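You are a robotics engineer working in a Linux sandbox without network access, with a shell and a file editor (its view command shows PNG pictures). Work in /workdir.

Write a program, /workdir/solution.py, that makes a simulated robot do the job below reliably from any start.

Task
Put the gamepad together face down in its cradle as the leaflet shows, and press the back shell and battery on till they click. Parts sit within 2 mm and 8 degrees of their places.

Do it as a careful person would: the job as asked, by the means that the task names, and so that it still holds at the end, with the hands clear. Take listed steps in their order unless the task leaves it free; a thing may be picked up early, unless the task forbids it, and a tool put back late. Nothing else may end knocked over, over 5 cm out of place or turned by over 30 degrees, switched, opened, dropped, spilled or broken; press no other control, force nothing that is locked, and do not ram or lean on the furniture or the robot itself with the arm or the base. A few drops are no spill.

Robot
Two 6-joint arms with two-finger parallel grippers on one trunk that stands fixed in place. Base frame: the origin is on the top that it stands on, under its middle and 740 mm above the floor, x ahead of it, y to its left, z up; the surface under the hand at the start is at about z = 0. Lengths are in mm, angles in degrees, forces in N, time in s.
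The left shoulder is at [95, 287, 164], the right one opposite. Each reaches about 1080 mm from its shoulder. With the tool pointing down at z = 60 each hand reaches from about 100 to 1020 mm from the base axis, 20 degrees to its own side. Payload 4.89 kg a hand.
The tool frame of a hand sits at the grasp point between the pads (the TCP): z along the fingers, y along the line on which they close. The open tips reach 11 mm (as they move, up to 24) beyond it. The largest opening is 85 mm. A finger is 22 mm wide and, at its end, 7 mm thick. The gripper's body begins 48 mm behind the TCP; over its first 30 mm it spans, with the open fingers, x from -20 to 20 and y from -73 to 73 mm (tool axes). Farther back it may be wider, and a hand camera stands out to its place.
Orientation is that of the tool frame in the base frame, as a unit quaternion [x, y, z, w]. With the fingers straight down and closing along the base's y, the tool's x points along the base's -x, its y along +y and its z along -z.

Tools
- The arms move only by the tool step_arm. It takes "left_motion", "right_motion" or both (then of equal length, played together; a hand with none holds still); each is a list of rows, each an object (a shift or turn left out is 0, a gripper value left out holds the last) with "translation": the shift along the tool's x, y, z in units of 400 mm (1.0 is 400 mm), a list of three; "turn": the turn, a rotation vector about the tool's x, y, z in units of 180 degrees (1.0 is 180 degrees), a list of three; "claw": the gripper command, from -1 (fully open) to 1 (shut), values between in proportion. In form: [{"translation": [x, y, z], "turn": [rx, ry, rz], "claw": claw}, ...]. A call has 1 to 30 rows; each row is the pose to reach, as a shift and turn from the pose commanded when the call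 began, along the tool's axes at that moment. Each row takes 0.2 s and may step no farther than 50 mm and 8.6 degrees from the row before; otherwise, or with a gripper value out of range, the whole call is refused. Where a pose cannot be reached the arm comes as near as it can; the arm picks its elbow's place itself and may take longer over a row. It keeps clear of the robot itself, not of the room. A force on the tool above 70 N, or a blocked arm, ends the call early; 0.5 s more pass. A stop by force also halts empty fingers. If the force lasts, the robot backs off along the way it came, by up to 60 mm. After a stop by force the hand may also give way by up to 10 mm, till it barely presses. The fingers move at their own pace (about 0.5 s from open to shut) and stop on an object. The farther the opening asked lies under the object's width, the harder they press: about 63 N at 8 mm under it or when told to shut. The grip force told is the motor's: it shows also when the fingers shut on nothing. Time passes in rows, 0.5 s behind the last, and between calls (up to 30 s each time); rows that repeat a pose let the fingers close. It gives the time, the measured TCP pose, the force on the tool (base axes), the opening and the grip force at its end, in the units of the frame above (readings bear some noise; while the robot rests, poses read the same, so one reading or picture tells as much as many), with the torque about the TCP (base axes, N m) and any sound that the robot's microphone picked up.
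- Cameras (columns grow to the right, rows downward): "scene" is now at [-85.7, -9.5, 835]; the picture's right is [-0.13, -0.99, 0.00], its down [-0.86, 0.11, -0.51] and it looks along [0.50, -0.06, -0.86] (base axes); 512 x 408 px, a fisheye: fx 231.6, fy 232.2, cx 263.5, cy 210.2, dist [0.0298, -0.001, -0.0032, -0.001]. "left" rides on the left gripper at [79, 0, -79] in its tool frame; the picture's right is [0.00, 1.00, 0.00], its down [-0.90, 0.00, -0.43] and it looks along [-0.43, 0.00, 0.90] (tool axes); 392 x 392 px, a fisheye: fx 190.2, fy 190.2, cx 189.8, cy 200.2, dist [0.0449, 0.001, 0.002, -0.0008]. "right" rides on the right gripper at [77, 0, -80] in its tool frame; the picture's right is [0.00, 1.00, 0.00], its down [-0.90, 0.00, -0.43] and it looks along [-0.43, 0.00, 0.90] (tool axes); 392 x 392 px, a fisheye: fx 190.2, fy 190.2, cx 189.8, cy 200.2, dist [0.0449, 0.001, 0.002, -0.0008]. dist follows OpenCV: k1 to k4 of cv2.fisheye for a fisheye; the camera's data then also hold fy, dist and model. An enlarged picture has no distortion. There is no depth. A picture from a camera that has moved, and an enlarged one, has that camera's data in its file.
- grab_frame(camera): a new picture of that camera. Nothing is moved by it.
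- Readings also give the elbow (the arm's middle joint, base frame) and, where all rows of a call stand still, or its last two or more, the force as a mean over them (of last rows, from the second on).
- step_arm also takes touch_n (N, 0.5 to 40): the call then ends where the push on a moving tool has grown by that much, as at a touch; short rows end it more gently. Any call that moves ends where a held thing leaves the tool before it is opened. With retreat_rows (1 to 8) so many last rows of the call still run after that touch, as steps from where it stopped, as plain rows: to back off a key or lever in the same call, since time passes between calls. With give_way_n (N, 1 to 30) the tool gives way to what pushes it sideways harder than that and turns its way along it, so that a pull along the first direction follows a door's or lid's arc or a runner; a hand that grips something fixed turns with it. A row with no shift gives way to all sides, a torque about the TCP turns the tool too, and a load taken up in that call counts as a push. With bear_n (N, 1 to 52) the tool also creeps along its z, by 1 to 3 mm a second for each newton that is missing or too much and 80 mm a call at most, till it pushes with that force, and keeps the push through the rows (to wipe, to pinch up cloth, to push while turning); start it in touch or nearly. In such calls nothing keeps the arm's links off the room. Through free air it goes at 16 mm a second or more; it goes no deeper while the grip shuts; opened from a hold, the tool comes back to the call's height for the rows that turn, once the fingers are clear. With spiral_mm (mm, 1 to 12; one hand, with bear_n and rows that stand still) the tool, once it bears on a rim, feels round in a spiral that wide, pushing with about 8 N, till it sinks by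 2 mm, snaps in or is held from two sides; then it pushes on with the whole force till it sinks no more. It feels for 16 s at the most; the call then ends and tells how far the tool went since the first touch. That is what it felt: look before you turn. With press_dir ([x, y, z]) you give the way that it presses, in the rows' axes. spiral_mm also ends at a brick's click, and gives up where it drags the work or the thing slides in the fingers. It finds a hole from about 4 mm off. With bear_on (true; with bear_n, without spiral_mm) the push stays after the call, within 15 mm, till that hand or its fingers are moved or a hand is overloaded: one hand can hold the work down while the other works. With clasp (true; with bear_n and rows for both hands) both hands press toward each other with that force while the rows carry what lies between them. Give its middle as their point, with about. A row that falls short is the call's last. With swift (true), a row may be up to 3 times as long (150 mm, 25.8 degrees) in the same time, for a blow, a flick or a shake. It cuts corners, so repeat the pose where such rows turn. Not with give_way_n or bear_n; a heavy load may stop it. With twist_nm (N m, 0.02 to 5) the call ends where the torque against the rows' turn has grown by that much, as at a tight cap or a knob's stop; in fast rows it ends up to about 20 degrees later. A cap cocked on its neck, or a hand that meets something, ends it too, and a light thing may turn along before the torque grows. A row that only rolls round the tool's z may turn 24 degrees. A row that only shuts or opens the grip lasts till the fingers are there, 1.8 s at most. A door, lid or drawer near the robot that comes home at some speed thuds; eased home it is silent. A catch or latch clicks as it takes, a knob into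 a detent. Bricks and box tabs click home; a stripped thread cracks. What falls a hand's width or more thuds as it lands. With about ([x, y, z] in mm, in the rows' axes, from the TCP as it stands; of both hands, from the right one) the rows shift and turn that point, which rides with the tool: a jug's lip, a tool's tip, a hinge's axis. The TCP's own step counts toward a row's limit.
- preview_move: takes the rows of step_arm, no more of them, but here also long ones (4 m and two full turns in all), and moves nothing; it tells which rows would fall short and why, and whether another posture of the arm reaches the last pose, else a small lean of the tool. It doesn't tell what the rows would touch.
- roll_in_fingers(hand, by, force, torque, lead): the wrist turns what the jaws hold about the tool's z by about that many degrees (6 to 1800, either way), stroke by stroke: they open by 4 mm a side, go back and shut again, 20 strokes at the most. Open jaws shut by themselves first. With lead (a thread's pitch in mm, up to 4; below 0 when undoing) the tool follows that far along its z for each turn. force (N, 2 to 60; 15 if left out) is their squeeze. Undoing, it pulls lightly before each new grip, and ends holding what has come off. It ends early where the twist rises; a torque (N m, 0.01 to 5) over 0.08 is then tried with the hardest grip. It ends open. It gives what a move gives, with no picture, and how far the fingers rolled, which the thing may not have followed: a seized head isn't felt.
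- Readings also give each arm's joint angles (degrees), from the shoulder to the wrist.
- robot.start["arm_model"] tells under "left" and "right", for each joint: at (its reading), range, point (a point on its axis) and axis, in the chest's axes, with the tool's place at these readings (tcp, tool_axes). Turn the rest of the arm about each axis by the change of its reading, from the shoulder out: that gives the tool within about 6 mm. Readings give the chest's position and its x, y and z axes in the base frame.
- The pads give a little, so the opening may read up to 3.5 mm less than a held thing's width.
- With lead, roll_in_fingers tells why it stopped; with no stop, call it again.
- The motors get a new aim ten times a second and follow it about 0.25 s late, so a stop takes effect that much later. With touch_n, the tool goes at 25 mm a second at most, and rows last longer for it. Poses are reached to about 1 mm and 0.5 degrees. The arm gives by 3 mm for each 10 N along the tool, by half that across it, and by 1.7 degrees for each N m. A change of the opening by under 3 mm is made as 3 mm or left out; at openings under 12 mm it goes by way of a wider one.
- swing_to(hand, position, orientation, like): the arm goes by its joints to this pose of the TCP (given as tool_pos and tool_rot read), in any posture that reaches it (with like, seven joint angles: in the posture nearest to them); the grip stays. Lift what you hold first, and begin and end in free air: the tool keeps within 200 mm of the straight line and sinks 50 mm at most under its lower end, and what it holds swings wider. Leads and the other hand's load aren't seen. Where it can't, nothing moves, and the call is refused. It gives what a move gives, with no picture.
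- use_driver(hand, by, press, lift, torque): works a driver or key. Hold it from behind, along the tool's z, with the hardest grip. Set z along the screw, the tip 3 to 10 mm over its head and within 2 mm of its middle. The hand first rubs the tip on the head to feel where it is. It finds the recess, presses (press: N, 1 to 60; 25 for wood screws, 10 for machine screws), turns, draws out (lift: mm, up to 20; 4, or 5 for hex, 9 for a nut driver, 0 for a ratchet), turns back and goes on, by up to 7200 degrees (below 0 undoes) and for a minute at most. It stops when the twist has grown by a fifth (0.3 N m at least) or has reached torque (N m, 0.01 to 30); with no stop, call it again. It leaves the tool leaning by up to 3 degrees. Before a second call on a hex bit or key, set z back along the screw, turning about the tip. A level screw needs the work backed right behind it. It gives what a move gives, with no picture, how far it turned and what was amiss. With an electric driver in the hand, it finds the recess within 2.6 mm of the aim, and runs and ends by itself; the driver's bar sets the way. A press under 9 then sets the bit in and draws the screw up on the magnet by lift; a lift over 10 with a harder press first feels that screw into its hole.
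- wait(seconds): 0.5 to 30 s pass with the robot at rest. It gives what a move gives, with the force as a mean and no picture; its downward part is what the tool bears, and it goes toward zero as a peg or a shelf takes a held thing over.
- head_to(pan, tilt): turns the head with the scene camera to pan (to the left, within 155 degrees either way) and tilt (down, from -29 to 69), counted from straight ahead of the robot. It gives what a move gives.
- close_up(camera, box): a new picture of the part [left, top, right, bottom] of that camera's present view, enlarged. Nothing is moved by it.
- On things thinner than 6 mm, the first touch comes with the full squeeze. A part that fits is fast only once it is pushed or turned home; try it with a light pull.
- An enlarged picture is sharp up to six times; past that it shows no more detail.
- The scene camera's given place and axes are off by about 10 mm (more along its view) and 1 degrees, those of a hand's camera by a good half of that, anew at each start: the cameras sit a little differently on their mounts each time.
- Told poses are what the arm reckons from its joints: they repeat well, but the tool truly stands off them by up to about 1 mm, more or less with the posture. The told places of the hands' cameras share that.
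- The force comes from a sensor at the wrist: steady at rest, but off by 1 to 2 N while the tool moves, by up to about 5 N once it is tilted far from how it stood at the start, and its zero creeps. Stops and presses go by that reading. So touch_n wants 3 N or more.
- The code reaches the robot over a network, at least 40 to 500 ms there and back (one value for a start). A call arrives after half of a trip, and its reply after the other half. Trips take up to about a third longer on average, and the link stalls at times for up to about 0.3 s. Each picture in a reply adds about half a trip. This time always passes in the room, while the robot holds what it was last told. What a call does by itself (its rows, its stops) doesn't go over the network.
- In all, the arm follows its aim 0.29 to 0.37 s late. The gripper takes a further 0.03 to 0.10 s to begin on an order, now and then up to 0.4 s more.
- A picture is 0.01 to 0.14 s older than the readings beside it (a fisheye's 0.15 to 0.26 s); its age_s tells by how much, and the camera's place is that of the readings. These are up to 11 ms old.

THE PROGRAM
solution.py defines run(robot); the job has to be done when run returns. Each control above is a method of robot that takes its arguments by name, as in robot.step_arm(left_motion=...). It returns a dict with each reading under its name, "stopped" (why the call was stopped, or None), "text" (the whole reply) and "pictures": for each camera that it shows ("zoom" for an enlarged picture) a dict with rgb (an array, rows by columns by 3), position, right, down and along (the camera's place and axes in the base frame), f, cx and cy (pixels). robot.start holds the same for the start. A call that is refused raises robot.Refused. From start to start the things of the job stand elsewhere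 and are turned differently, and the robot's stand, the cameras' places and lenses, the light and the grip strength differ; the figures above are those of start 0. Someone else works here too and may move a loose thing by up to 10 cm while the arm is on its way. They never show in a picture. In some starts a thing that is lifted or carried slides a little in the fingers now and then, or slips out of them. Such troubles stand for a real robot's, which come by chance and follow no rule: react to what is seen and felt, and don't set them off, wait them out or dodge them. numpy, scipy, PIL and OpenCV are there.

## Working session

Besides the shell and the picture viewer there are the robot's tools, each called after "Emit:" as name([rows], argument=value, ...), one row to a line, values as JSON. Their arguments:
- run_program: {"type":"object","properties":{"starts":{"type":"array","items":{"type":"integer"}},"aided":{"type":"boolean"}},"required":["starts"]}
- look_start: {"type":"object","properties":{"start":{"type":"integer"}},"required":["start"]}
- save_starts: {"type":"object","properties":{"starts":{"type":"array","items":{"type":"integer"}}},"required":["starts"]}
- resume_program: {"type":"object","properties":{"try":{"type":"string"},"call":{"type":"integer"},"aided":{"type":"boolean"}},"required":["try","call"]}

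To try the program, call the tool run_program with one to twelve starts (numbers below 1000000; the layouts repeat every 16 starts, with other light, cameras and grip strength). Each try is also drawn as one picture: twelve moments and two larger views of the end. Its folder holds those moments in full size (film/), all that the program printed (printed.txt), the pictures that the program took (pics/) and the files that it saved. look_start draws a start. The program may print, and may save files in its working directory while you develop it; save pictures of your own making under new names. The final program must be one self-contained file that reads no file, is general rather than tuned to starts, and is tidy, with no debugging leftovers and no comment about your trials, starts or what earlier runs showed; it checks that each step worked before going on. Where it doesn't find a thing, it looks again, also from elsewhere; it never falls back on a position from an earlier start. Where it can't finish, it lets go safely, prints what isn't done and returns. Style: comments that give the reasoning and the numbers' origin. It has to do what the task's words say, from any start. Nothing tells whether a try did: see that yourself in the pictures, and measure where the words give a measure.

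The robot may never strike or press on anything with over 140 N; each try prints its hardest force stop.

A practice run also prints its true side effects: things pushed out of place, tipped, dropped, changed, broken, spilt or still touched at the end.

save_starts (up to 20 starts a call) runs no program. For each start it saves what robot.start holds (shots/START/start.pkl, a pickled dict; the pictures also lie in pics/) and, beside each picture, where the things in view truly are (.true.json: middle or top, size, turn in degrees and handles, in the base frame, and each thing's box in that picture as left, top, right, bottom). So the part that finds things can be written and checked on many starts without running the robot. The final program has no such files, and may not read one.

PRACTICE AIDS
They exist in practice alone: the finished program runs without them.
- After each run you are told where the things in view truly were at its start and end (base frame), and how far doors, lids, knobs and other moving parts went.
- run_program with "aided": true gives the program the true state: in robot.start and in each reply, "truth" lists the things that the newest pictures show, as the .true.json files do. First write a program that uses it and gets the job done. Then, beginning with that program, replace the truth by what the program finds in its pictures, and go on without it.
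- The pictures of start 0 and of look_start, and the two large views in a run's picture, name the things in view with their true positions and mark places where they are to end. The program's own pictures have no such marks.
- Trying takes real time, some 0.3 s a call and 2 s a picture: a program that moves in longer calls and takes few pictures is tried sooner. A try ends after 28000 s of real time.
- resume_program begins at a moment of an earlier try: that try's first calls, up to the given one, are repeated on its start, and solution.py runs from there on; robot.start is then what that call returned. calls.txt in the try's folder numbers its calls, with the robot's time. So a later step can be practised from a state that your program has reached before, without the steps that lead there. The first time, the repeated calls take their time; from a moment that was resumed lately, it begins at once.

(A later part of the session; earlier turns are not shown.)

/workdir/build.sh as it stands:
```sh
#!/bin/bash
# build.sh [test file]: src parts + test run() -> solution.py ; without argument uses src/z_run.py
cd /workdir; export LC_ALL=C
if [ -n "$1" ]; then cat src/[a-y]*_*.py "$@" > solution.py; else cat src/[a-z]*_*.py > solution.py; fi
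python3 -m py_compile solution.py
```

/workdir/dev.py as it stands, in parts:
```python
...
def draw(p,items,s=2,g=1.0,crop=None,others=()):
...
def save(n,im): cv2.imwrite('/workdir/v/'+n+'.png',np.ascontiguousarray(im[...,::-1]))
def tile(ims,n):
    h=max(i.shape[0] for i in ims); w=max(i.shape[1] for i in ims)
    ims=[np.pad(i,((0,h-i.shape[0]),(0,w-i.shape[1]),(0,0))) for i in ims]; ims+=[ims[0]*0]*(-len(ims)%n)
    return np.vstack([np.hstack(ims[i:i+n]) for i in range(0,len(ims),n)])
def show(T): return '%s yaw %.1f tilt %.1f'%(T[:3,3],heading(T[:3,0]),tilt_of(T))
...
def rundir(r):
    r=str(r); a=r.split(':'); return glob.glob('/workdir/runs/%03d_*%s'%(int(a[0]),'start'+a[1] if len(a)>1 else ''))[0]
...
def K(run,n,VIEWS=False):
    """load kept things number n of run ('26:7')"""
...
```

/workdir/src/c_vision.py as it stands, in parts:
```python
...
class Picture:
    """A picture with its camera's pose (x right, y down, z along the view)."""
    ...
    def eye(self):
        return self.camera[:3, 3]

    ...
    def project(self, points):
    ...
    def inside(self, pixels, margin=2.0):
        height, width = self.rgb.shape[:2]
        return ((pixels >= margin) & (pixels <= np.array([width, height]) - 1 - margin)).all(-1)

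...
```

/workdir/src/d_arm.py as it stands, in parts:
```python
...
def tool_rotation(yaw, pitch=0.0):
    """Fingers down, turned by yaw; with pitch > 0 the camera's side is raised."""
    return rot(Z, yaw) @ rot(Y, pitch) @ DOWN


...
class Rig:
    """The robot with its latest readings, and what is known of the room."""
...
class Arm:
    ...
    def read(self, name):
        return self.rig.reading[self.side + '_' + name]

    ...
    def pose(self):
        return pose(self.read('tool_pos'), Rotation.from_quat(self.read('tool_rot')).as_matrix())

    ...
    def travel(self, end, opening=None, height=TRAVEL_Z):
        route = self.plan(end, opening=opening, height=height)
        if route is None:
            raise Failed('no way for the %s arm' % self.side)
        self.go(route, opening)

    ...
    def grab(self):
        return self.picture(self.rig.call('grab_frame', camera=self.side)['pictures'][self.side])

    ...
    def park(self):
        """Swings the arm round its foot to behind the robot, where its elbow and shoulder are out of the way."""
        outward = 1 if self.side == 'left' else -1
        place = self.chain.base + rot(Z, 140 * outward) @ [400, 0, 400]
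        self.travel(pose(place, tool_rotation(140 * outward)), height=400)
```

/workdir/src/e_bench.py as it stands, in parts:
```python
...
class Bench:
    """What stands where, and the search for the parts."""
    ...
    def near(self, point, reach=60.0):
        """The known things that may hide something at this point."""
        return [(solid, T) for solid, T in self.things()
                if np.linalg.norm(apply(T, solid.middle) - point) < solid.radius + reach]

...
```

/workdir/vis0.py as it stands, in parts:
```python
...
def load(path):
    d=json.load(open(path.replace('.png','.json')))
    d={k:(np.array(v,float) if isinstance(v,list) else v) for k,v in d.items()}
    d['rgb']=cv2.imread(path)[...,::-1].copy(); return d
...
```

```bash
cd /workdir && cat t39.py; cat runs/036_start6/log.txt | cut -c1-170; ls runs/036_start6/k*; ls runs/036_start12/k* | tail -30 | tr '\n' ' ' | sed 's/runs.036_start12.//g'; ls runs/036_start3/k* | tail -42 | tr '\n' ' ' | sed 's/runs.036_start3.//g'
```

```text
exec(open('dev.py').read())
for n in (14,68):
    f,kind,s,poses,tool,joints=K('32:2',n)
    b=f.bench
    print(show(s.T),len(s.clutter),show(tool),joints)
    terrain=Terrain(s.T[:3,3],b.things())
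    goal=Goal(poses,Terrain(poses[0][:3,3],b.things()),3.5)
    tr=transfers(kind,s,terrain,goal,tool)
    print(len(tr))
    seen=[]
    for t in tr:
        if any(turn_between(t.take,T)<14 for T in seen): continue
        seen.append(t.take); y,l=yaw_and_lean(t.take[:3,:3])
        print('  %.1f w%d yaw %.0f lean'%(t.cost,t.grasp.width,y),l.round(),'axis',t.take[:3,2].round(2))
[   0] start
[  40] ===== face shell t 52.6
[ 140] examine face shell [ 395. -309.   24.] -> [395.03, -309.68, 15.51] y0.4 t7.1 support 0.16 inside 0.88 score 0.49
[ 140]   share 0.20 sunk 0.00
[ 185] examine face shell [ 180. -326.   24.] -> [170.78, -311.03, 24.17] y105.1 t18.6 support 0.04 inside 0.69 score 0.11
[ 185]   share 0.08 sunk 0.00
[ 214] examine face shell [432. 107.  24.] -> [429.39, 109.69, 13.15] y-4.6 t10.1 support 0.47 inside 0.72 score 0.60
[ 215]   share 0.63 sunk 0.00
runs/036_start6/k001_survey.pkl
runs/036_start6/k002_examine.pkl
runs/036_start6/k003_examine.pkl
runs/036_start6/k004_examine.pkl
runs/036_start6/k005_choose.pkl
runs/036_start6/k006_choose.pkl
runs/036_start6/k007_choose.pkl
runs/036_start6/k008_choose.pkl
runs/036_start6/k009_choose.pkl
runs/036_start6/k010_choose.pkl
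runs/036_start6/k011_choose.pkl
runs/036_start6/k012_choose.pkl
runs/036_start6/k013_choose.pkl
k112_choose.pkl k113_choose.pkl k114_choose.pkl k115_choose.pkl k116_examine.pkl k117_choose.pkl k118_choose.pkl k119_choose.pkl k120_choose.pkl k121_choose.pkl k122_choose.pkl k123_choose.pkl k124_choose.pkl k125_choose.pkl k126_choose.pkl k127_choose.pkl k128_choose.pkl k129_examine.pkl k130_choose.pkl k131_choose.pkl k132_choose.pkl k133_choose.pkl k134_choose.pkl k135_choose.pkl k136_choose.pkl k137_choose.pkl k138_choose.pkl k139_choose.pkl k140_choose.pkl k141_choose.pkl k070_choose.pkl k071_examine.pkl k072_choose.pkl k073_choose.pkl k074_choose.pkl k075_choose.pkl k076_choose.pkl k077_choose.pkl k078_choose.pkl k079_choose.pkl k080_examine.pkl k081_choose.pkl k082_choose.pkl k083_choose.pkl k084_choose.pkl k085_choose.pkl k086_choose.pkl k087_choose.pkl k088_choose.pkl k089_examine.pkl k090_choose.pkl k091_choose.pkl k092_choose.pkl k093_choose.pkl k094_choose.pkl k095_choose.pkl k096_choose.pkl k097_choose.pkl k098_examine.pkl k099_choose.pkl k100_choose.pkl k101_choose.pkl k102_choose.pkl k103_choose.pkl k104_choose.pkl k105_choose.pkl k106_choose.pkl k107_survey.pkl k108_survey.pkl k109_survey.pkl k110_survey.pkl k111_survey.pkl 
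```

```bash
cd /workdir && ls runs/036_start12/k*examine* | tail -9 | tr '\n' ' '; cat > t40.py <<'E'
exec(open('dev.py').read())
import sys
ims=[]
for a in sys.argv[1:]:
    run,n=a.rsplit(':',1)
    b,pics,kind,spot,T=K(run,int(n))
    print(a,kind.name,show(T))
    ims+=[draw(p,[(kind.solid,T)],s=1.1,g=1.5,others=b.near(spot)) for p in pics]+[pics[0].rgb*0]*(3-len(pics))
save('a',tile(ims,3))
E
python3 t40.py 36:6:4 36:3:71 36:12:129
```

```text
runs/036_start12/k044_examine.pkl runs/036_start12/k057_examine.pkl runs/036_start12/k066_examine.pkl runs/036_start12/k068_examine.pkl runs/036_start12/k077_examine.pkl runs/036_start12/k090_examine.pkl runs/036_start12/k103_examine.pkl runs/036_start12/k116_examine.pkl runs/036_start12/k129_examine.pkl 36:6:4 face shell [429.39 109.69  13.15] yaw -4.6 tilt 10.1
36:3:71 menu strip [220.58 408.57   3.  ] yaw 39.5 tilt 61.0
36:12:129 pink button [256.67  41.47  38.26] yaw 33.9 tilt 128.6
```

View /workdir/v/a.png

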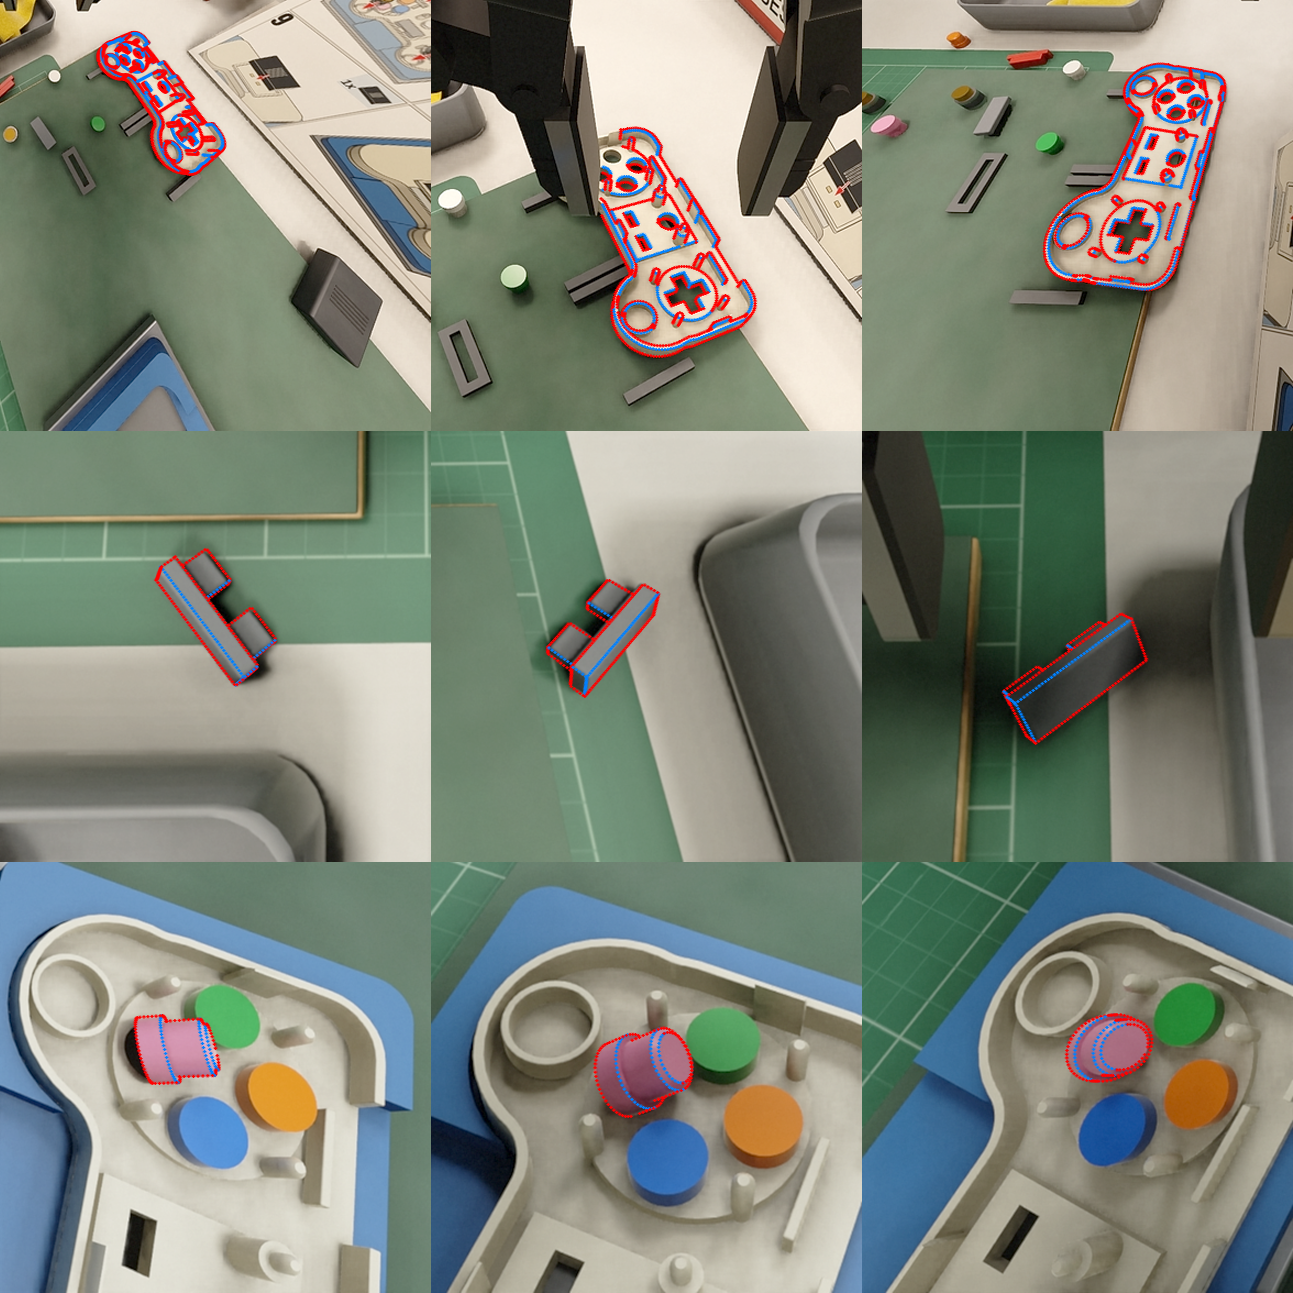

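```bash
cd /workdir && python3 - <<'E'
import json,glob
for s in range(16):
    d={}
    for f in glob.glob(f'shots/{s}/pics/*.true.json'):
        j=json.load(open(f))
        for t in (j if isinstance(j,list) else j.get('things',[])):
            d[(t['name'],str(t.get('middle') or t.get('top')))]=t
    if s==0: print(sorted({k[0] for k in d})); print([t for k,t in d.items() if 'leaf' in k[0] or 'cradle' in k[0]])
    print(s,[(k[0][:12],k[1]) for k,t in d.items() if any(w in k[0] for w in('leaf','face','back','batt','duster'))])
E
```

```text
['blue gamepad button', 'clip-on battery', 'cross key', 'fuses case', 'gamepad back shell', 'gamepad circuit board', 'gamepad face shell', 'gamepad leaflet', 'menu key strip', 'orange gamepad button', 'rubber contact pad', 'shoulder key', 'small vibration motor']
[{'name': 'gamepad leaflet', 'centre': [587.0, -78.0, 133.0], 'size': [420.0, 193.0, 265.0], 'yaw': -89.0, 'tilt': 0, 'foot_top_z': [0.0, 265.0], 'box': [-37, 143, 92, 344]}]
0 [('gamepad face', 'None'), ('gamepad back', 'None'), ('clip-on batt', 'None'), ('gamepad leaf', 'None')]
1 [('gamepad face', 'None'), ('gamepad back', 'None'), ('clip-on batt', 'None'), ('gamepad leaf', 'None')]
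2 [('gamepad face', 'None'), ('gamepad back', 'None'), ('clip-on batt', 'None'), ('gamepad leaf', 'None')]
3 [('gamepad face', 'None'), ('gamepad back', 'None')]
4 [('gamepad face', 'None'), ('gamepad back', 'None'), ('clip-on batt', 'None'), ('gamepad leaf', 'None'), ('duster', 'None')]
5 [('gamepad face', 'None'), ('gamepad back', 'None'), ('clip-on batt', 'None'), ('gamepad leaf', 'None')]
6 [('gamepad face', 'None'), ('gamepad back', 'None'), ('clip-on batt', 'None')]
7 [('gamepad face', 'None'), ('gamepad back', 'None'), ('clip-on batt', 'None'), ('gamepad leaf', 'None'), ('duster', 'None')]
8 [('gamepad face', 'None'), ('gamepad back', 'None'), ('clip-on batt', 'None'), ('gamepad leaf', 'None')]
9 [('gamepad face', 'None'), ('gamepad back', 'None')]
10 [('gamepad face', 'None'), ('gamepad back', 'None'), ('clip-on batt', 'None'), ('gamepad leaf', 'None')]
11 [('gamepad face', 'None'), ('gamepad back', 'None')]
12 [('gamepad face', 'None'), ('gamepad back', 'None'), ('clip-on batt', 'None'), ('gamepad leaf', 'None'), ('duster', 'None')]
13 [('gamepad face', 'None'), ('gamepad back', 'None'), ('clip-on batt', 'None'), ('gamepad leaf', 'None')]
14 [('gamepad face', 'None'), ('gamepad back', 'None'), ('clip-on batt', 'None'), ('gamepad leaf', 'None')]
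15 [('gamepad face', 'None'), ('gamepad back', 'None'), ('clip-on batt', 'None'), ('gamepad leaf', 'None')]
```

```bash
cd /workdir && python3 - <<'E'
import json,glob
for s in range(16):
    d={}
    for f in glob.glob(f'shots/{s}/pics/*.true.json'):
        j=json.load(open(f))
        for t in (j if isinstance(j,list) else j.get('things',[])):
            d[(t['name'],str(t.get('centre')))]=t
    print(s,' | '.join('%s %s y%d t%d'%(k[0].replace('gamepad ','')[:6],[int(v) for v in t['centre']],t['yaw'],t['tilt']) for k,t in sorted(d.items()) if any(w in k[0] for w in('leaf','face','back','batt','circ')) or t['tilt']>3 and 'dust' not in k[0]))
E
```

```text
0 clip-o [431, -19, 17] y-115 t0 | back s [395, -210, 19] y-90 t0 | circui [300, -210, 23] y-90 t0 | face s [390, 195, 26] y-90 t0 | leafle [587, -78, 133] y-89 t0 | should [350, 310, 6] y-176 t90
1 clip-o [356, -120, 17] y-34 t0 | cross  [297, 201, 11] y-65 t26 | back s [407, -300, 19] y-91 t0 | circui [300, -310, 23] y-90 t0 | face s [390, 95, 26] y-90 t0 | leafle [575, -163, 133] y-92 t0 | menu k [180, 106, 5] y-100 t62
2 clip-o [436, -56, 17] y85 t0 | back s [395, -210, 19] y-90 t0 | circui [300, -210, 23] y-90 t0 | face s [401, 214, 26] y-80 t0 | leafle [613, -20, 133] y-88 t0 | small  [283, 307, 8] y4 t90 | white  [122, 306, 7] y137 t80
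3 back s [421, -74, 19] y96 t0 | circui [300, -110, 23] y-90 t0 | face s [390, 295, 26] y-90 t0 | menu k [228, 406, 5] y117 t62Traceback (most recent call last):
  File "<stdin>", line 8, in <module>
  File "<stdin>", line 8, in <genexpr>
KeyError: 'tilt'
```

```bash
cd /workdir && python3 - <<'E'
import json,glob
for s in range(4,16):
    d={}
    for f in glob.glob(f'shots/{s}/pics/*.true.json'):
        j=json.load(open(f))
        for t in (j if isinstance(j,list) else j.get('things',[])):
            if 'tilt' in t: d[(t['name'],str(t.get('centre')))]=t
    print(s,' | '.join('%s %s y%d t%d'%(k[0].replace('gamepad ','')[:6],[int(v) for v in t['centre']],t['yaw'],t['tilt']) for k,t in sorted(d.items()) if any(w in k[0] for w in('leaf','face','back','batt','circ')) or t['tilt']>3 and 'dust' not in k[0]))
E
```

```text
4 clip-o [422, 35, 17] y82 t0 | back s [395, -110, 19] y-90 t0 | circui [300, -110, 23] y-90 t0 | face s [390, 295, 26] y-90 t0 | leafle [614, 75, 133] y-90 t0 | green  [233, 401, 7] y167 t80
5 clip-o [374, 70, 17] y-83 t0 | back s [395, -210, 19] y-90 t0 | circui [300, -210, 23] y-90 t0 | face s [390, 195, 26] y-90 t0 | leafle [585, 11, 133] y-86 t0 | orange [236, 299, 7] y-167 t80 | small  [169, 210, 7] y-88 t90
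6 clip-o [442, -85, 17] y-173 t0 | back s [395, -310, 19] y-90 t0 | circui [300, -310, 23] y-90 t0 | face s [432, 109, 23] y-95 t10 | orange [190, 228, 6] y105 t180
7 clip-o [383, 42, 17] y-25 t0 | back s [395, -210, 19] y-90 t0 | circui [300, -210, 23] y-90 t0 | face s [390, 195, 26] y-90 t0 | leafle [603, 12, 133] y-85 t0
8 clip-o [413, 90, 17] y97 t0 | back s [417, -103, 19] y93 t0 | circui [300, -160, 23] y-90 t0 | face s [406, 223, 26] y80 t0 | leafle [589, -22, 133] y-87 t0
9 back s [395, -210, 19] y-90 t0 | circui [300, -210, 23] y-90 t0 | face s [393, 176, 26] y89 t0
10 clip-o [405, 42, 17] y51 t0 | back s [395, -210, 19] y-90 t0 | circui [300, -210, 23] y-90 t0 | face s [390, 195, 26] y-90 t0 | leafle [588, 25, 133] y-85 t0
11 back s [395, -260, 19] y-90 t0 | circui [300, -260, 23] y-90 t0 | face s [402, 126, 26] y-79 t0 | should [179, 215, 11] y-2 t20
12 clip-o [392, 31, 17] y-86 t0 | back s [395, -210, 19] y-90 t0 | circui [300, -210, 23] y-90 t0 | face s [390, 195, 26] y-90 t0 | leafle [599, -105, 133] y-86 t0 | should [361, 307, 9] y-101 t16 | small  [263, 312, 7] y1 t90
13 clip-o [414, -66, 17] y75 t0 | back s [395, -210, 19] y-90 t0 | circui [300, -210, 23] y-90 t0 | face s [393, 158, 26] y-90 t0 | leafle [608, -34, 133] y-90 t0
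14 clip-o [430, -74, 17] y-74 t0 | back s [405, -247, 19] y109 t0 | circui [300, -310, 23] y-90 t0 | face s [397, 56, 26] y-85 t0 | leafle [601, -125, 133] y-95 t0
15 clip-o [370, -34, 17] y-108 t0 | back s [395, -210, 19] y-90 t0 | circui [300, -210, 23] y-90 t0 | face s [386, 123, 26] y94 t4 | leafle [610, 33, 133] y-89 t0 | should [181, 166, 6] y91 t90
```

```bash
cd /workdir && ls runs/036_start4/k*survey*; awk '/STOP.*225.9/{p=1} p' runs/036_start4/log.txt | grep examine | cut -c1-60 | awk '{printf "%s ", $0; if (NR%3==0) print ""}' | sed 's/examine motor//g; s/-> \[[^[]*//g'; cat > t41.py <<'E'
exec(open('dev.py').read())
import sys
ims=[]
p=np.array(eval(sys.argv[2]),float)
for f in sorted(glob.glob(rundir(sys.argv[1])+'/k*survey*')):
    b,=K(sys.argv[1],int(os.path.basename(f)[1:4]),True)
    for v in b.views:
        c=v.project(p)
        if v.inside(c):
            im=v.rgb.copy(); m=v.odd.astype(np.uint8)
            im=cv2.resize(im,None,fx=3,fy=3); cs=cv2.findContours(cv2.resize(m,None,fx=3,fy=3,interpolation=0),cv2.RETR_LIST,1)[0]; cv2.drawContours(im,cs,-1,(255,0,0),1)
            im=np.pad(im,((200,200),(200,200),(0,0))); x,y=(c*3).astype(int)+200
            ims.append(im[y-150:y+150,x-150:x+150][::-1,::-1])
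save('a',tile(ims,4))
E
python3 t41.py 36:4 "(57,4,7)"
```

```text
runs/036_start4/k001_survey.pkl
runs/036_start4/k045_survey.pkl
runs/036_start4/k066_survey.pkl
runs/036_start4/k102_survey.pkl
runs/036_start4/k108_survey.pkl
runs/036_start4/k115_survey.pkl
runs/036_start4/k124_survey.pkl
runs/036_start4/k132_survey.pkl
[1414]  [226.  75.  31.] [1520]  [58.  0.  9.] [1535]  [310. 281.  18.] 
[1555]  [196.  78.   8.] [1578]  [193. 108.  18.] [1599]  [196.  22.   8.] 
[1676]  [-52.  98.   8.] [1693]  [440. -31.  18.] [1708]  [227. -32.  19.] 
[1729]  [194.  52.   8.] [1748]  [124.   1.   8.] [1768]  [-46. 220.   8.] 
[1843]  [ 242. -203.    8.] [1858]  [314. 299.  18.] [1874]  [369. 396.   8.] 
[1890]  [408. 296.  18.] [1904]  [385. 233.  18.] [1948]  [-45. 323.   8.] 
[1964]  [181.  -4.   8.] [1975]  [223. 141.  19.] [2046]  [80. -1.  8.] 
[2061]  [182. -97.   8.] [2078]  [193. 144.  18.] [2093]  [381. 362.  19.] 
[2109]  [304.  30.  18.] [2132]  [199. 422.   8.] [2150]  [436. 386.  18.] 
[2208]  [195. 167.   8.] [2226]  [245. 150.  19.] [2240]  [198. 257.   8.] 
[2257]  [-46. 250.   8.] [2277]  [195. -41.   8.] [2299]  [-46. 268.   8.] 
[2317]  [198. 205.   8.] [2333]  [297.   3.  18.] 
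```

View /workdir/v/a.png

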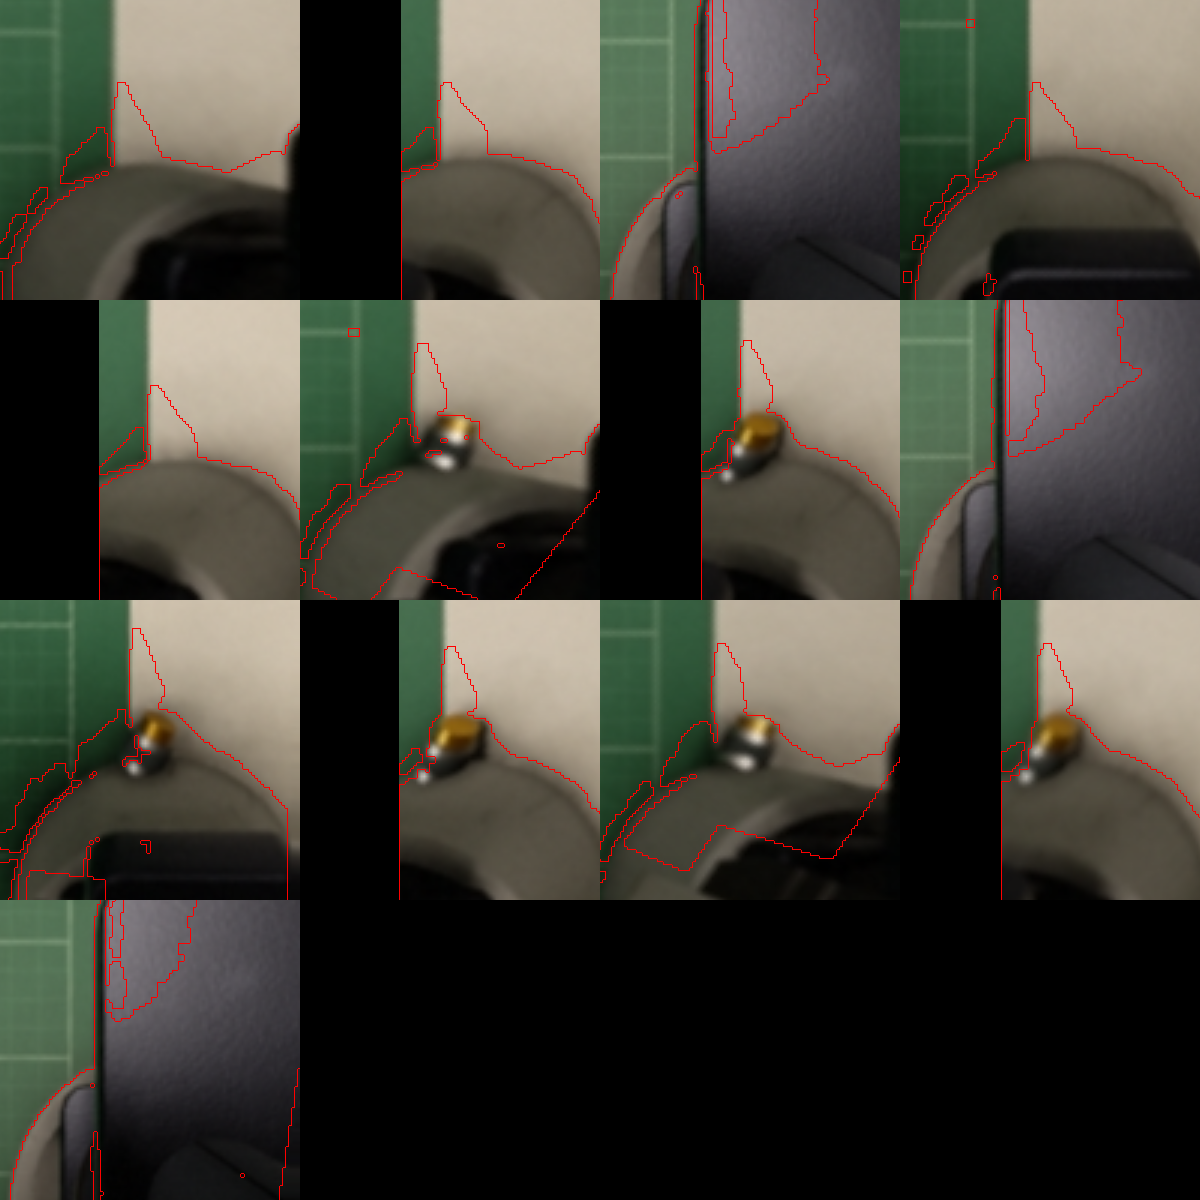

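```bash
cd /workdir && grep -A1 "examine motor \[58" runs/036_start4/log.txt; python3 t40.py 36:4:103 36:4:125; python3 - <<'E'
exec(open('/workdir/dev.py').read())
b,pics,kind,spot,T=K('36:4',103)
for p in pics: print(p.eye, p.opening)
E
```

```text
[1520] examine motor [58.  0.  9.] -> [65.25, -0.32, 6.37] y88.8 t88.9 support 0.19 inside 0.97 score 0.22
[1520]   share 0.30 sunk 0.00
36:4:103 motor [65.25 -0.32  6.37] yaw 88.8 tilt 88.9
36:4:125 motor [66.54  2.08 -0.56] yaw 12.9 tilt 4.2
[ 77.5  -43.81 198.89] 17.9
[156.59  16.   175.97] 17.9
[ 61.18 107.7  176.4 ] 17.9
```

View /workdir/v/a.png

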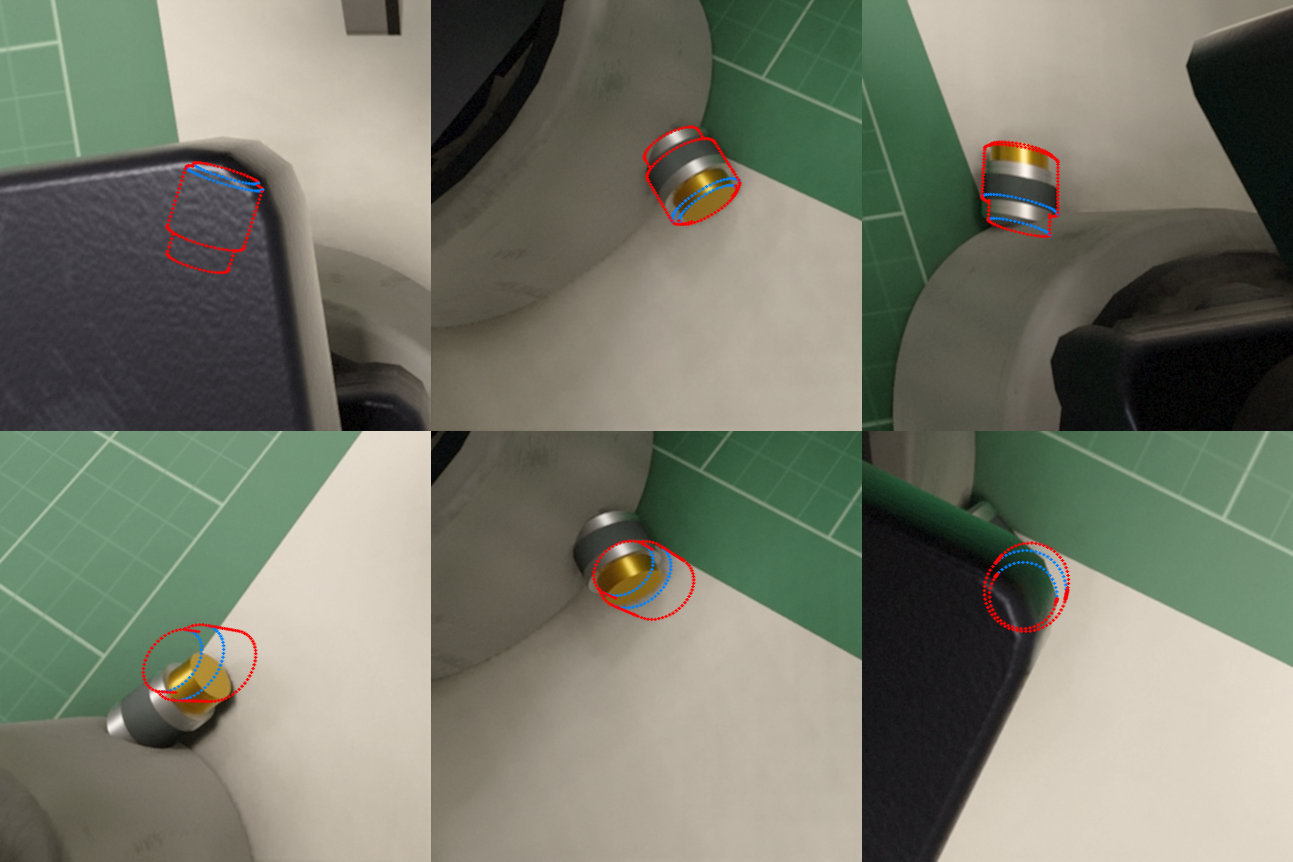

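```bash
cd /workdir && cat > t_x.py <<'E'


def run(robot):
    import pickle
    np.set_printoptions(suppress=True, precision=2)
    rig = Rig(robot); arm = rig.right
    rig.left.park()
    out = []
    for T in (pose((230, 0, 130), tool_rotation(180, 35)), pose((260, 0, 300), tool_rotation(180, 40)), pose((60, 200, 150), tool_rotation(-90, 35)), pose((120, -170, 150), tool_rotation(120, 35)), pose((260, 300, 200), tool_rotation(150, 35))):
        try:
            arm.travel(T, 85, height=150)
            p = arm.grab(); out.append((p.rgb, p.camera, p.f, p.centre, p.dist))
        except Failed as e: print(e)
    pickle.dump(out, open('o.pkl', 'wb'))
E
./build.sh t_x.py
```

```text
(no output)
```

Emit:
run_program(starts=[4])

```text
start 4: the program ran to its end; ended at 37 s after 16 calls; force stops 0; side effects: none; picture: runs/038_start4/film.png
truly, at the start (base frame, mm): gamepad face shell middle [390.0, 295.0, 26.0], turned -90.0 degrees; cross key middle [237.0, 223.0, 16.0], turned -122.0 degrees; orange gamepad button middle [140.0, 121.0, 6.0], turned 73.0 degrees; green gamepad button middle [233.0, 401.0, 7.0], turned 167.0 degrees; pink gamepad button middle [364.0, 404.0, 6.0], turned -15.0 degrees; blue gamepad button middle [132.0, 197.0, 6.0], turned -100.0 degrees; shoulder key middle [271.0, 352.0, 15.0], turned -90.0 degrees; small vibration motor middle [165.0, 315.0, 9.0], turned -92.0 degrees; small vibration motor middle [176.0, 275.0, 9.0], turned 83.0 degrees; rubber contact pad middle [228.0, -45.0, 21.0], turned -90.0 degrees; rubber contact pad middle [228.0, -110.0, 21.0], turned -90.0 degrees; gamepad circuit board middle [300.0, -110.0, 23.0], turned -90.0 degrees; gamepad back shell middle [395.0, -110.0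, 19.0], turned -90.0 degrees; clip-on battery middle [422.0, 35.0, 17.0], turned 82.0 degrees; gamepad leaflet middle [614.0, 75.0, 133.0], turned -90.0 degrees; duster middle [299.0, 535.0, 23.0], its own corners [[287.0, 623.0, 25.0], [280.0, 537.0, 5.0], [260.0, 479.0, 10.0], [378.0, 536.0, 6.0]], 19% lying open
truly, at the end (base frame, mm): gamepad face shell middle [390.0, 295.0, 26.0], turned -90.0 degrees; cross key middle [237.0, 223.0, 16.0], turned -122.0 degrees; orange gamepad button middle [140.0, 121.0, 6.0], turned 73.0 degrees; green gamepad button middle [233.0, 401.0, 7.0], turned 167.0 degrees; pink gamepad button middle [364.0, 404.0, 6.0], turned -15.0 degrees; blue gamepad button middle [132.0, 197.0, 6.0], turned -100.0 degrees; white gamepad button middle [-5.0, 214.0, 6.0], turned -81.0 degrees; shoulder key middle [68.0, 129.0, 5.0], turned 97.0 degrees; shoulder key middle [271.0, 352.0, 15.0], turned -90.0 degrees; small vibration motor middle [165.0, 315.0, 9.0], turned -92.0 degrees; small vibration motor middle [176.0, 275.0, 9.0], turned 83.0 degrees; rubber contact pad middle [228.0, -45.0, 21.0], turned -90.0 degrees; rubber contact pad middle [228.0, -110.0, 21.0], turned -90.0 degrees; gamepad circuit board middle [300.0, -110.0, 23.0], turned -90.0 degrees; gamepad back shell middle [395.0, -110.0, 19.0], turned -90.0 degrees; clip-on battery middle [422.0, 35.0, 17.0], turned 82.0 degrees
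no way for the right arm
no way for the right arm
```

```bash
cd /workdir && ./build.sh; cat > t42.py <<'E'
exec(open('dev.py').read())
out=pickle.load(open('runs/038_start4/o.pkl','rb')); ims=[]
for rgb,cam,f,c,dist in out:
    p=Picture(dict(rgb=rgb,f=f[0],fy=f[1],cx=c[0],cy=c[1],dist=dist,model='fisheye'),cam); print(p.eye)
    ims.append(draw(p,[(Bench.POLE,np.eye(4)),(Bench.FOOT,pose((60,420,0))),(Bench.FOOT,pose((60,-420,0)))],s=1.7,g=1.8))
save('a',tile(ims,2))
E
python3 t42.py
```

```text
[247.07   0.   240.35]
[ 60.77 216.52 260.43]
[275.29 291.37 310.39]
```

View /workdir/v/a.png

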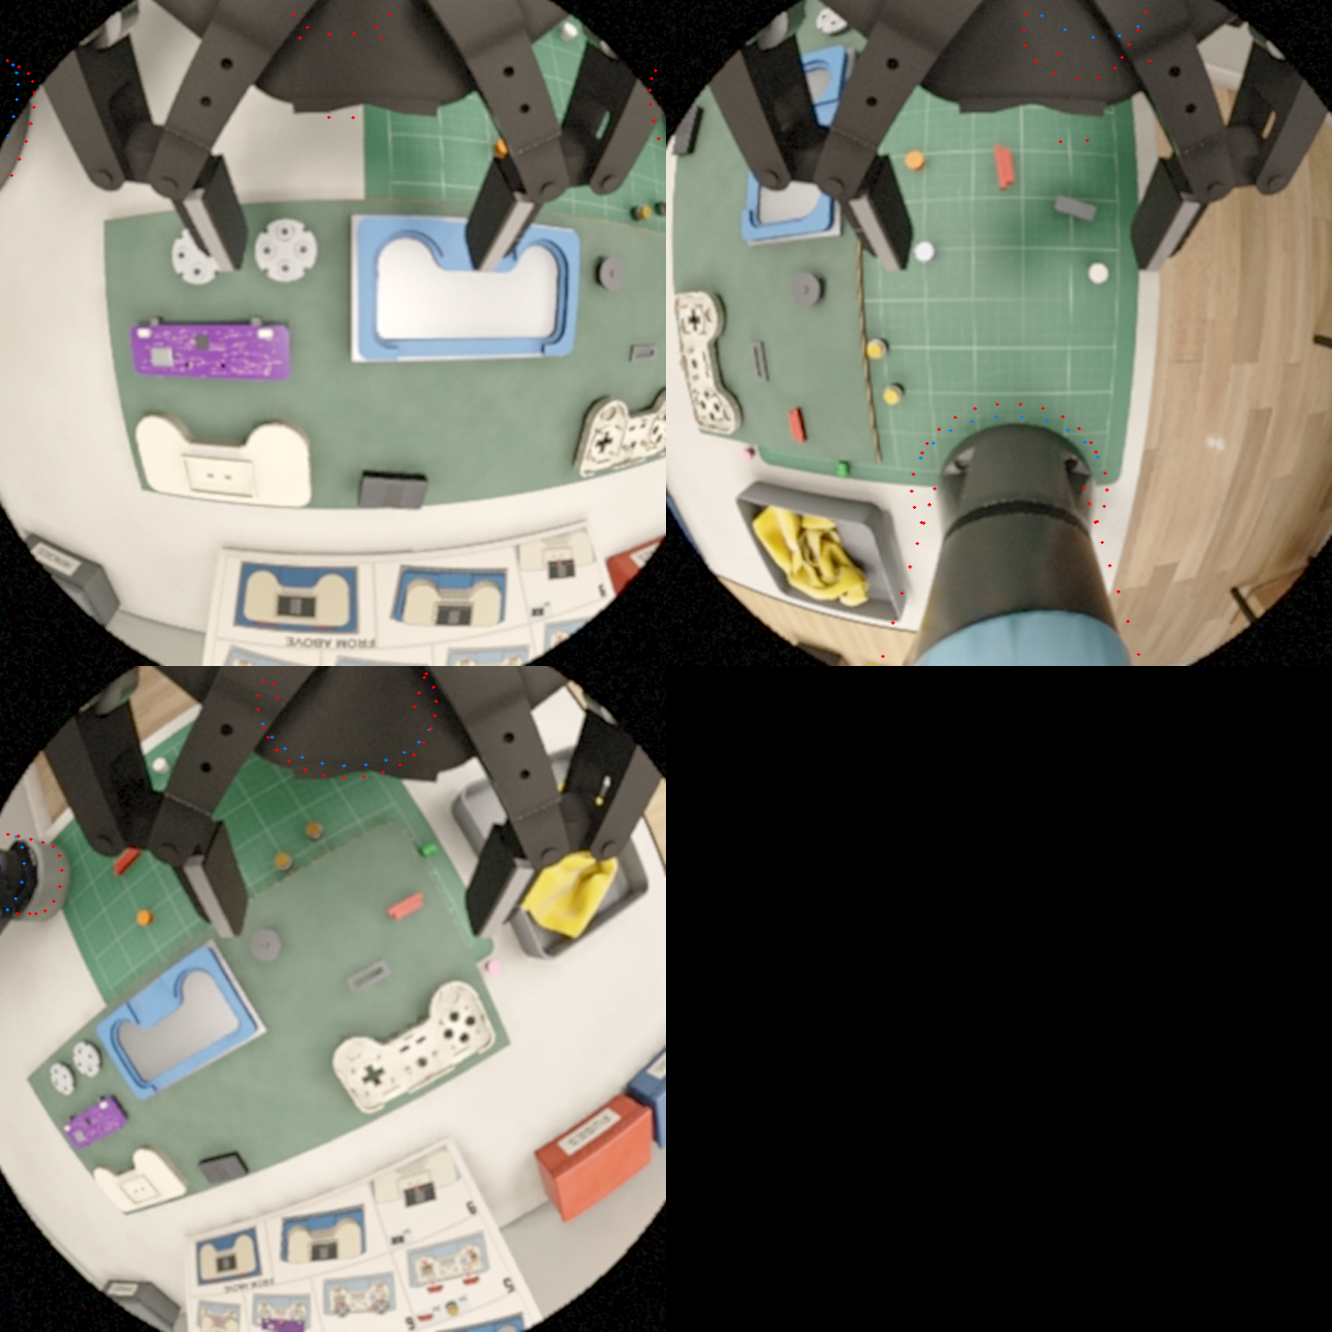

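```bash
cd /workdir && cat > t_x.py <<'E'


def run(robot):
    import pickle
    np.set_printoptions(suppress=True, precision=2)
    rig = Rig(robot); arm = rig.right
    rig.left.park()
    out = []
    for T in (pose((200, 0, 170), tool_rotation(180, -30)), pose((40, 170, 170), tool_rotation(-90, -25)), pose((160, -120, 170), tool_rotation(140, -30)),  pose((170, 100, 170), tool_rotation(-150, -30))):
        try:
            arm.travel(T, 85, height=150)
            p = arm.grab(); out.append((p.rgb, p.camera, p.f, p.centre, p.dist))
        except Failed as e: print(e)
    pickle.dump(out, open('o.pkl', 'wb'))
E
./build.sh t_x.py
```

```text
(no output)
```

Emit:
resume_program(try="038_start4", call=0)

```text
refused: call: 1 to 16 in that try
```

Emit:
resume_program(try="038_start4", call=1)

```text
start 4: the program crashed; ended at 0 s after 0 calls; force stops 0; side effects: none; picture: runs/039_start4/film.png
truly, at the start (base frame, mm): gamepad face shell middle [390.0, 295.0, 26.0], turned -90.0 degrees; cross key middle [237.0, 223.0, 16.0], turned -122.0 degrees; orange gamepad button middle [140.0, 121.0, 6.0], turned 73.0 degrees; green gamepad button middle [233.0, 401.0, 7.0], turned 167.0 degrees; pink gamepad button middle [364.0, 404.0, 6.0], turned -15.0 degrees; blue gamepad button middle [132.0, 197.0, 6.0], turned -100.0 degrees; shoulder key middle [271.0, 352.0, 15.0], turned -90.0 degrees; small vibration motor middle [165.0, 315.0, 9.0], turned -92.0 degrees; small vibration motor middle [176.0, 275.0, 9.0], turned 83.0 degrees; rubber contact pad middle [228.0, -45.0, 21.0], turned -90.0 degrees; rubber contact pad middle [228.0, -110.0, 21.0], turned -90.0 degrees; gamepad circuit board middle [300.0, -110.0, 23.0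], turned -90.0 degrees; gamepad back shell middle [395.0, -110.0, 19.0], turned -90.0 degrees; clip-on battery middle [422.0, 35.0, 17.0], turned 82.0 degrees; gamepad leaflet middle [614.0, 75.0, 133.0], turned -90.0 degrees; duster middle [299.0, 535.0, 23.0], its own corners [[287.0, 623.0, 25.0], [280.0, 537.0, 5.0], [260.0, 479.0, 10.0], [378.0, 536.0, 6.0]], 19% lying open
truly, at the end (base frame, mm): gamepad face shell middle [390.0, 295.0, 26.0], turned -90.0 degrees; cross key middle [237.0, 223.0, 16.0], turned -122.0 degrees; orange gamepad button middle [140.0, 121.0, 6.0], turned 73.0 degrees; green gamepad button middle [233.0, 401.0, 7.0], turned 167.0 degrees; pink gamepad button middle [364.0, 404.0, 6.0], turned -15.0 degrees; blue gamepad button middle [132.0, 197.0, 6.0], turned -100.0 degrees; shoulder key middle [271.0, 352.0, 15.0], turned -90.0 degrees; small vibration motor middle [165.0, 315.0, 9.0], turned -92.0 degrees; small vibration motor middle [176.0, 275.0, 9.0], turned 83.0 degrees; rubber contact pad middle [228.0, -45.0, 21.0], turned -90.0 degrees; rubber contact pad middle [228.0, -110.0, 21.0], turned -90.0 degrees; gamepad circuit board middle [300.0, -110.0, 23.0], turned -90.0 degrees; gamepad back shell middle [395.0, -110.0, 19.0], turned -90.0 degrees; clip-on battery middle [422.0, 35.0, 17.0], turned 82.0 degrees; gamepad leaflet middle [614.0, 75.0, 133.0], turned -90.0 degrees; duster middle [299.0, 535.0, 23.0], its own corners [[287.0, 623.0, 25.0], [280.0, 537.0, 5.0], [260.0, 479.0, 10.0], [378.0, 536.0, 6.0]], 19% lying open
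Traceback (most recent call last):
  File "solution.py", line 2198, in run
    rig = Rig(robot); arm = rig.right
  File "solution.py", line 969, in __init__
    self.left, self.right = Arm(self, 'left'), Arm(self, 'right')
                            ~~~^^^^^^^^^^^^^^
  File "solution.py", line 990, in __init__
    self.lens = start['pictures'][side]
                ~~~~~~~~~~~~~~~~~^^^^^^
KeyError: 'left'
```

Emit:
run_program(starts=[4])

```text
start 4: the program ran to its end; ended at 39 s after 16 calls; force stops 0; side effects: none; picture: runs/040_start4/film.png
truly, at the start (base frame, mm): gamepad face shell middle [390.0, 295.0, 26.0], turned -90.0 degrees; cross key middle [237.0, 223.0, 16.0], turned -122.0 degrees; orange gamepad button middle [140.0, 121.0, 6.0], turned 73.0 degrees; green gamepad button middle [233.0, 401.0, 7.0], turned 167.0 degrees; pink gamepad button middle [364.0, 404.0, 6.0], turned -15.0 degrees; blue gamepad button middle [132.0, 197.0, 6.0], turned -100.0 degrees; shoulder key middle [271.0, 352.0, 15.0], turned -90.0 degrees; small vibration motor middle [165.0, 315.0, 9.0], turned -92.0 degrees; small vibration motor middle [176.0, 275.0, 9.0], turned 83.0 degrees; rubber contact pad middle [228.0, -45.0, 21.0], turned -90.0 degrees; rubber contact pad middle [228.0, -110.0, 21.0], turned -90.0 degrees; gamepad circuit board middle [300.0, -110.0, 23.0], turned -90.0 degrees; gamepad back shell middle [395.0, -110.0, 19.0], turned -90.0 degrees; clip-on battery middle [422.0, 35.0, 17.0], turned 82.0 degrees; gamepad leaflet middle [614.0, 75.0, 133.0], turned -90.0 degrees; duster middle [299.0, 535.0, 23.0], its own corners [[287.0, 623.0, 25.0], [280.0, 537.0, 5.0], [260.0, 479.0, 10.0], [378.0, 536.0,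 6.0]], 19% lying open
truly, at the end (base frame, mm): gamepad face shell middle [390.0, 295.0, 26.0], turned -90.0 degrees; cross key middle [237.0, 223.0, 16.0], turned -122.0 degrees; orange gamepad button middle [140.0, 121.0, 6.0], turned 73.0 degrees; green gamepad button middle [233.0, 401.0, 7.0], turned 167.0 degrees; pink gamepad button middle [364.0, 404.0, 6.0], turned -15.0 degrees; blue gamepad button middle [132.0, 197.0, 6.0], turned -100.0 degrees; white gamepad button middle [-5.0, 214.0, 6.0], turned -81.0 degrees; menu key strip middle [14.0, 163.0, 6.0], turned -17.0 degrees; shoulder key middle [68.0, 129.0, 5.0], turned 97.0 degrees; shoulder key middle [271.0, 352.0, 15.0], turned -90.0 degrees; small vibration motor middle [165.0, 315.0, 9.0], turned -92.0 degrees; small vibration motor middle [176.0, 275.0, 9.0], turned 83.0 degrees; rubber contact pad middle [228.0, -45.0, 21.0], turned -90.0 degrees; rubber contact pad middle [228.0, -110.0, 21.0], turned -90.0 degrees; gamepad circuit board middle [300.0, -110.0, 23.0], turned -90.0 degrees; gamepad back shell middle [395.0, -110.0, 19.0], turned -90.0 degrees
no way for the right arm
```

```bash
cd /workdir && ./build.sh; sed -i 's/038_start4/040_start4/; s/,s=1.7,g=1.8))/,s=1.7,g=2.0))/' t42.py; python3 t42.py
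```

```text
[306.77  -0.07 201.36]
[ 40.45 273.38 210.59]
[262.71 153.38 201.  ]
```

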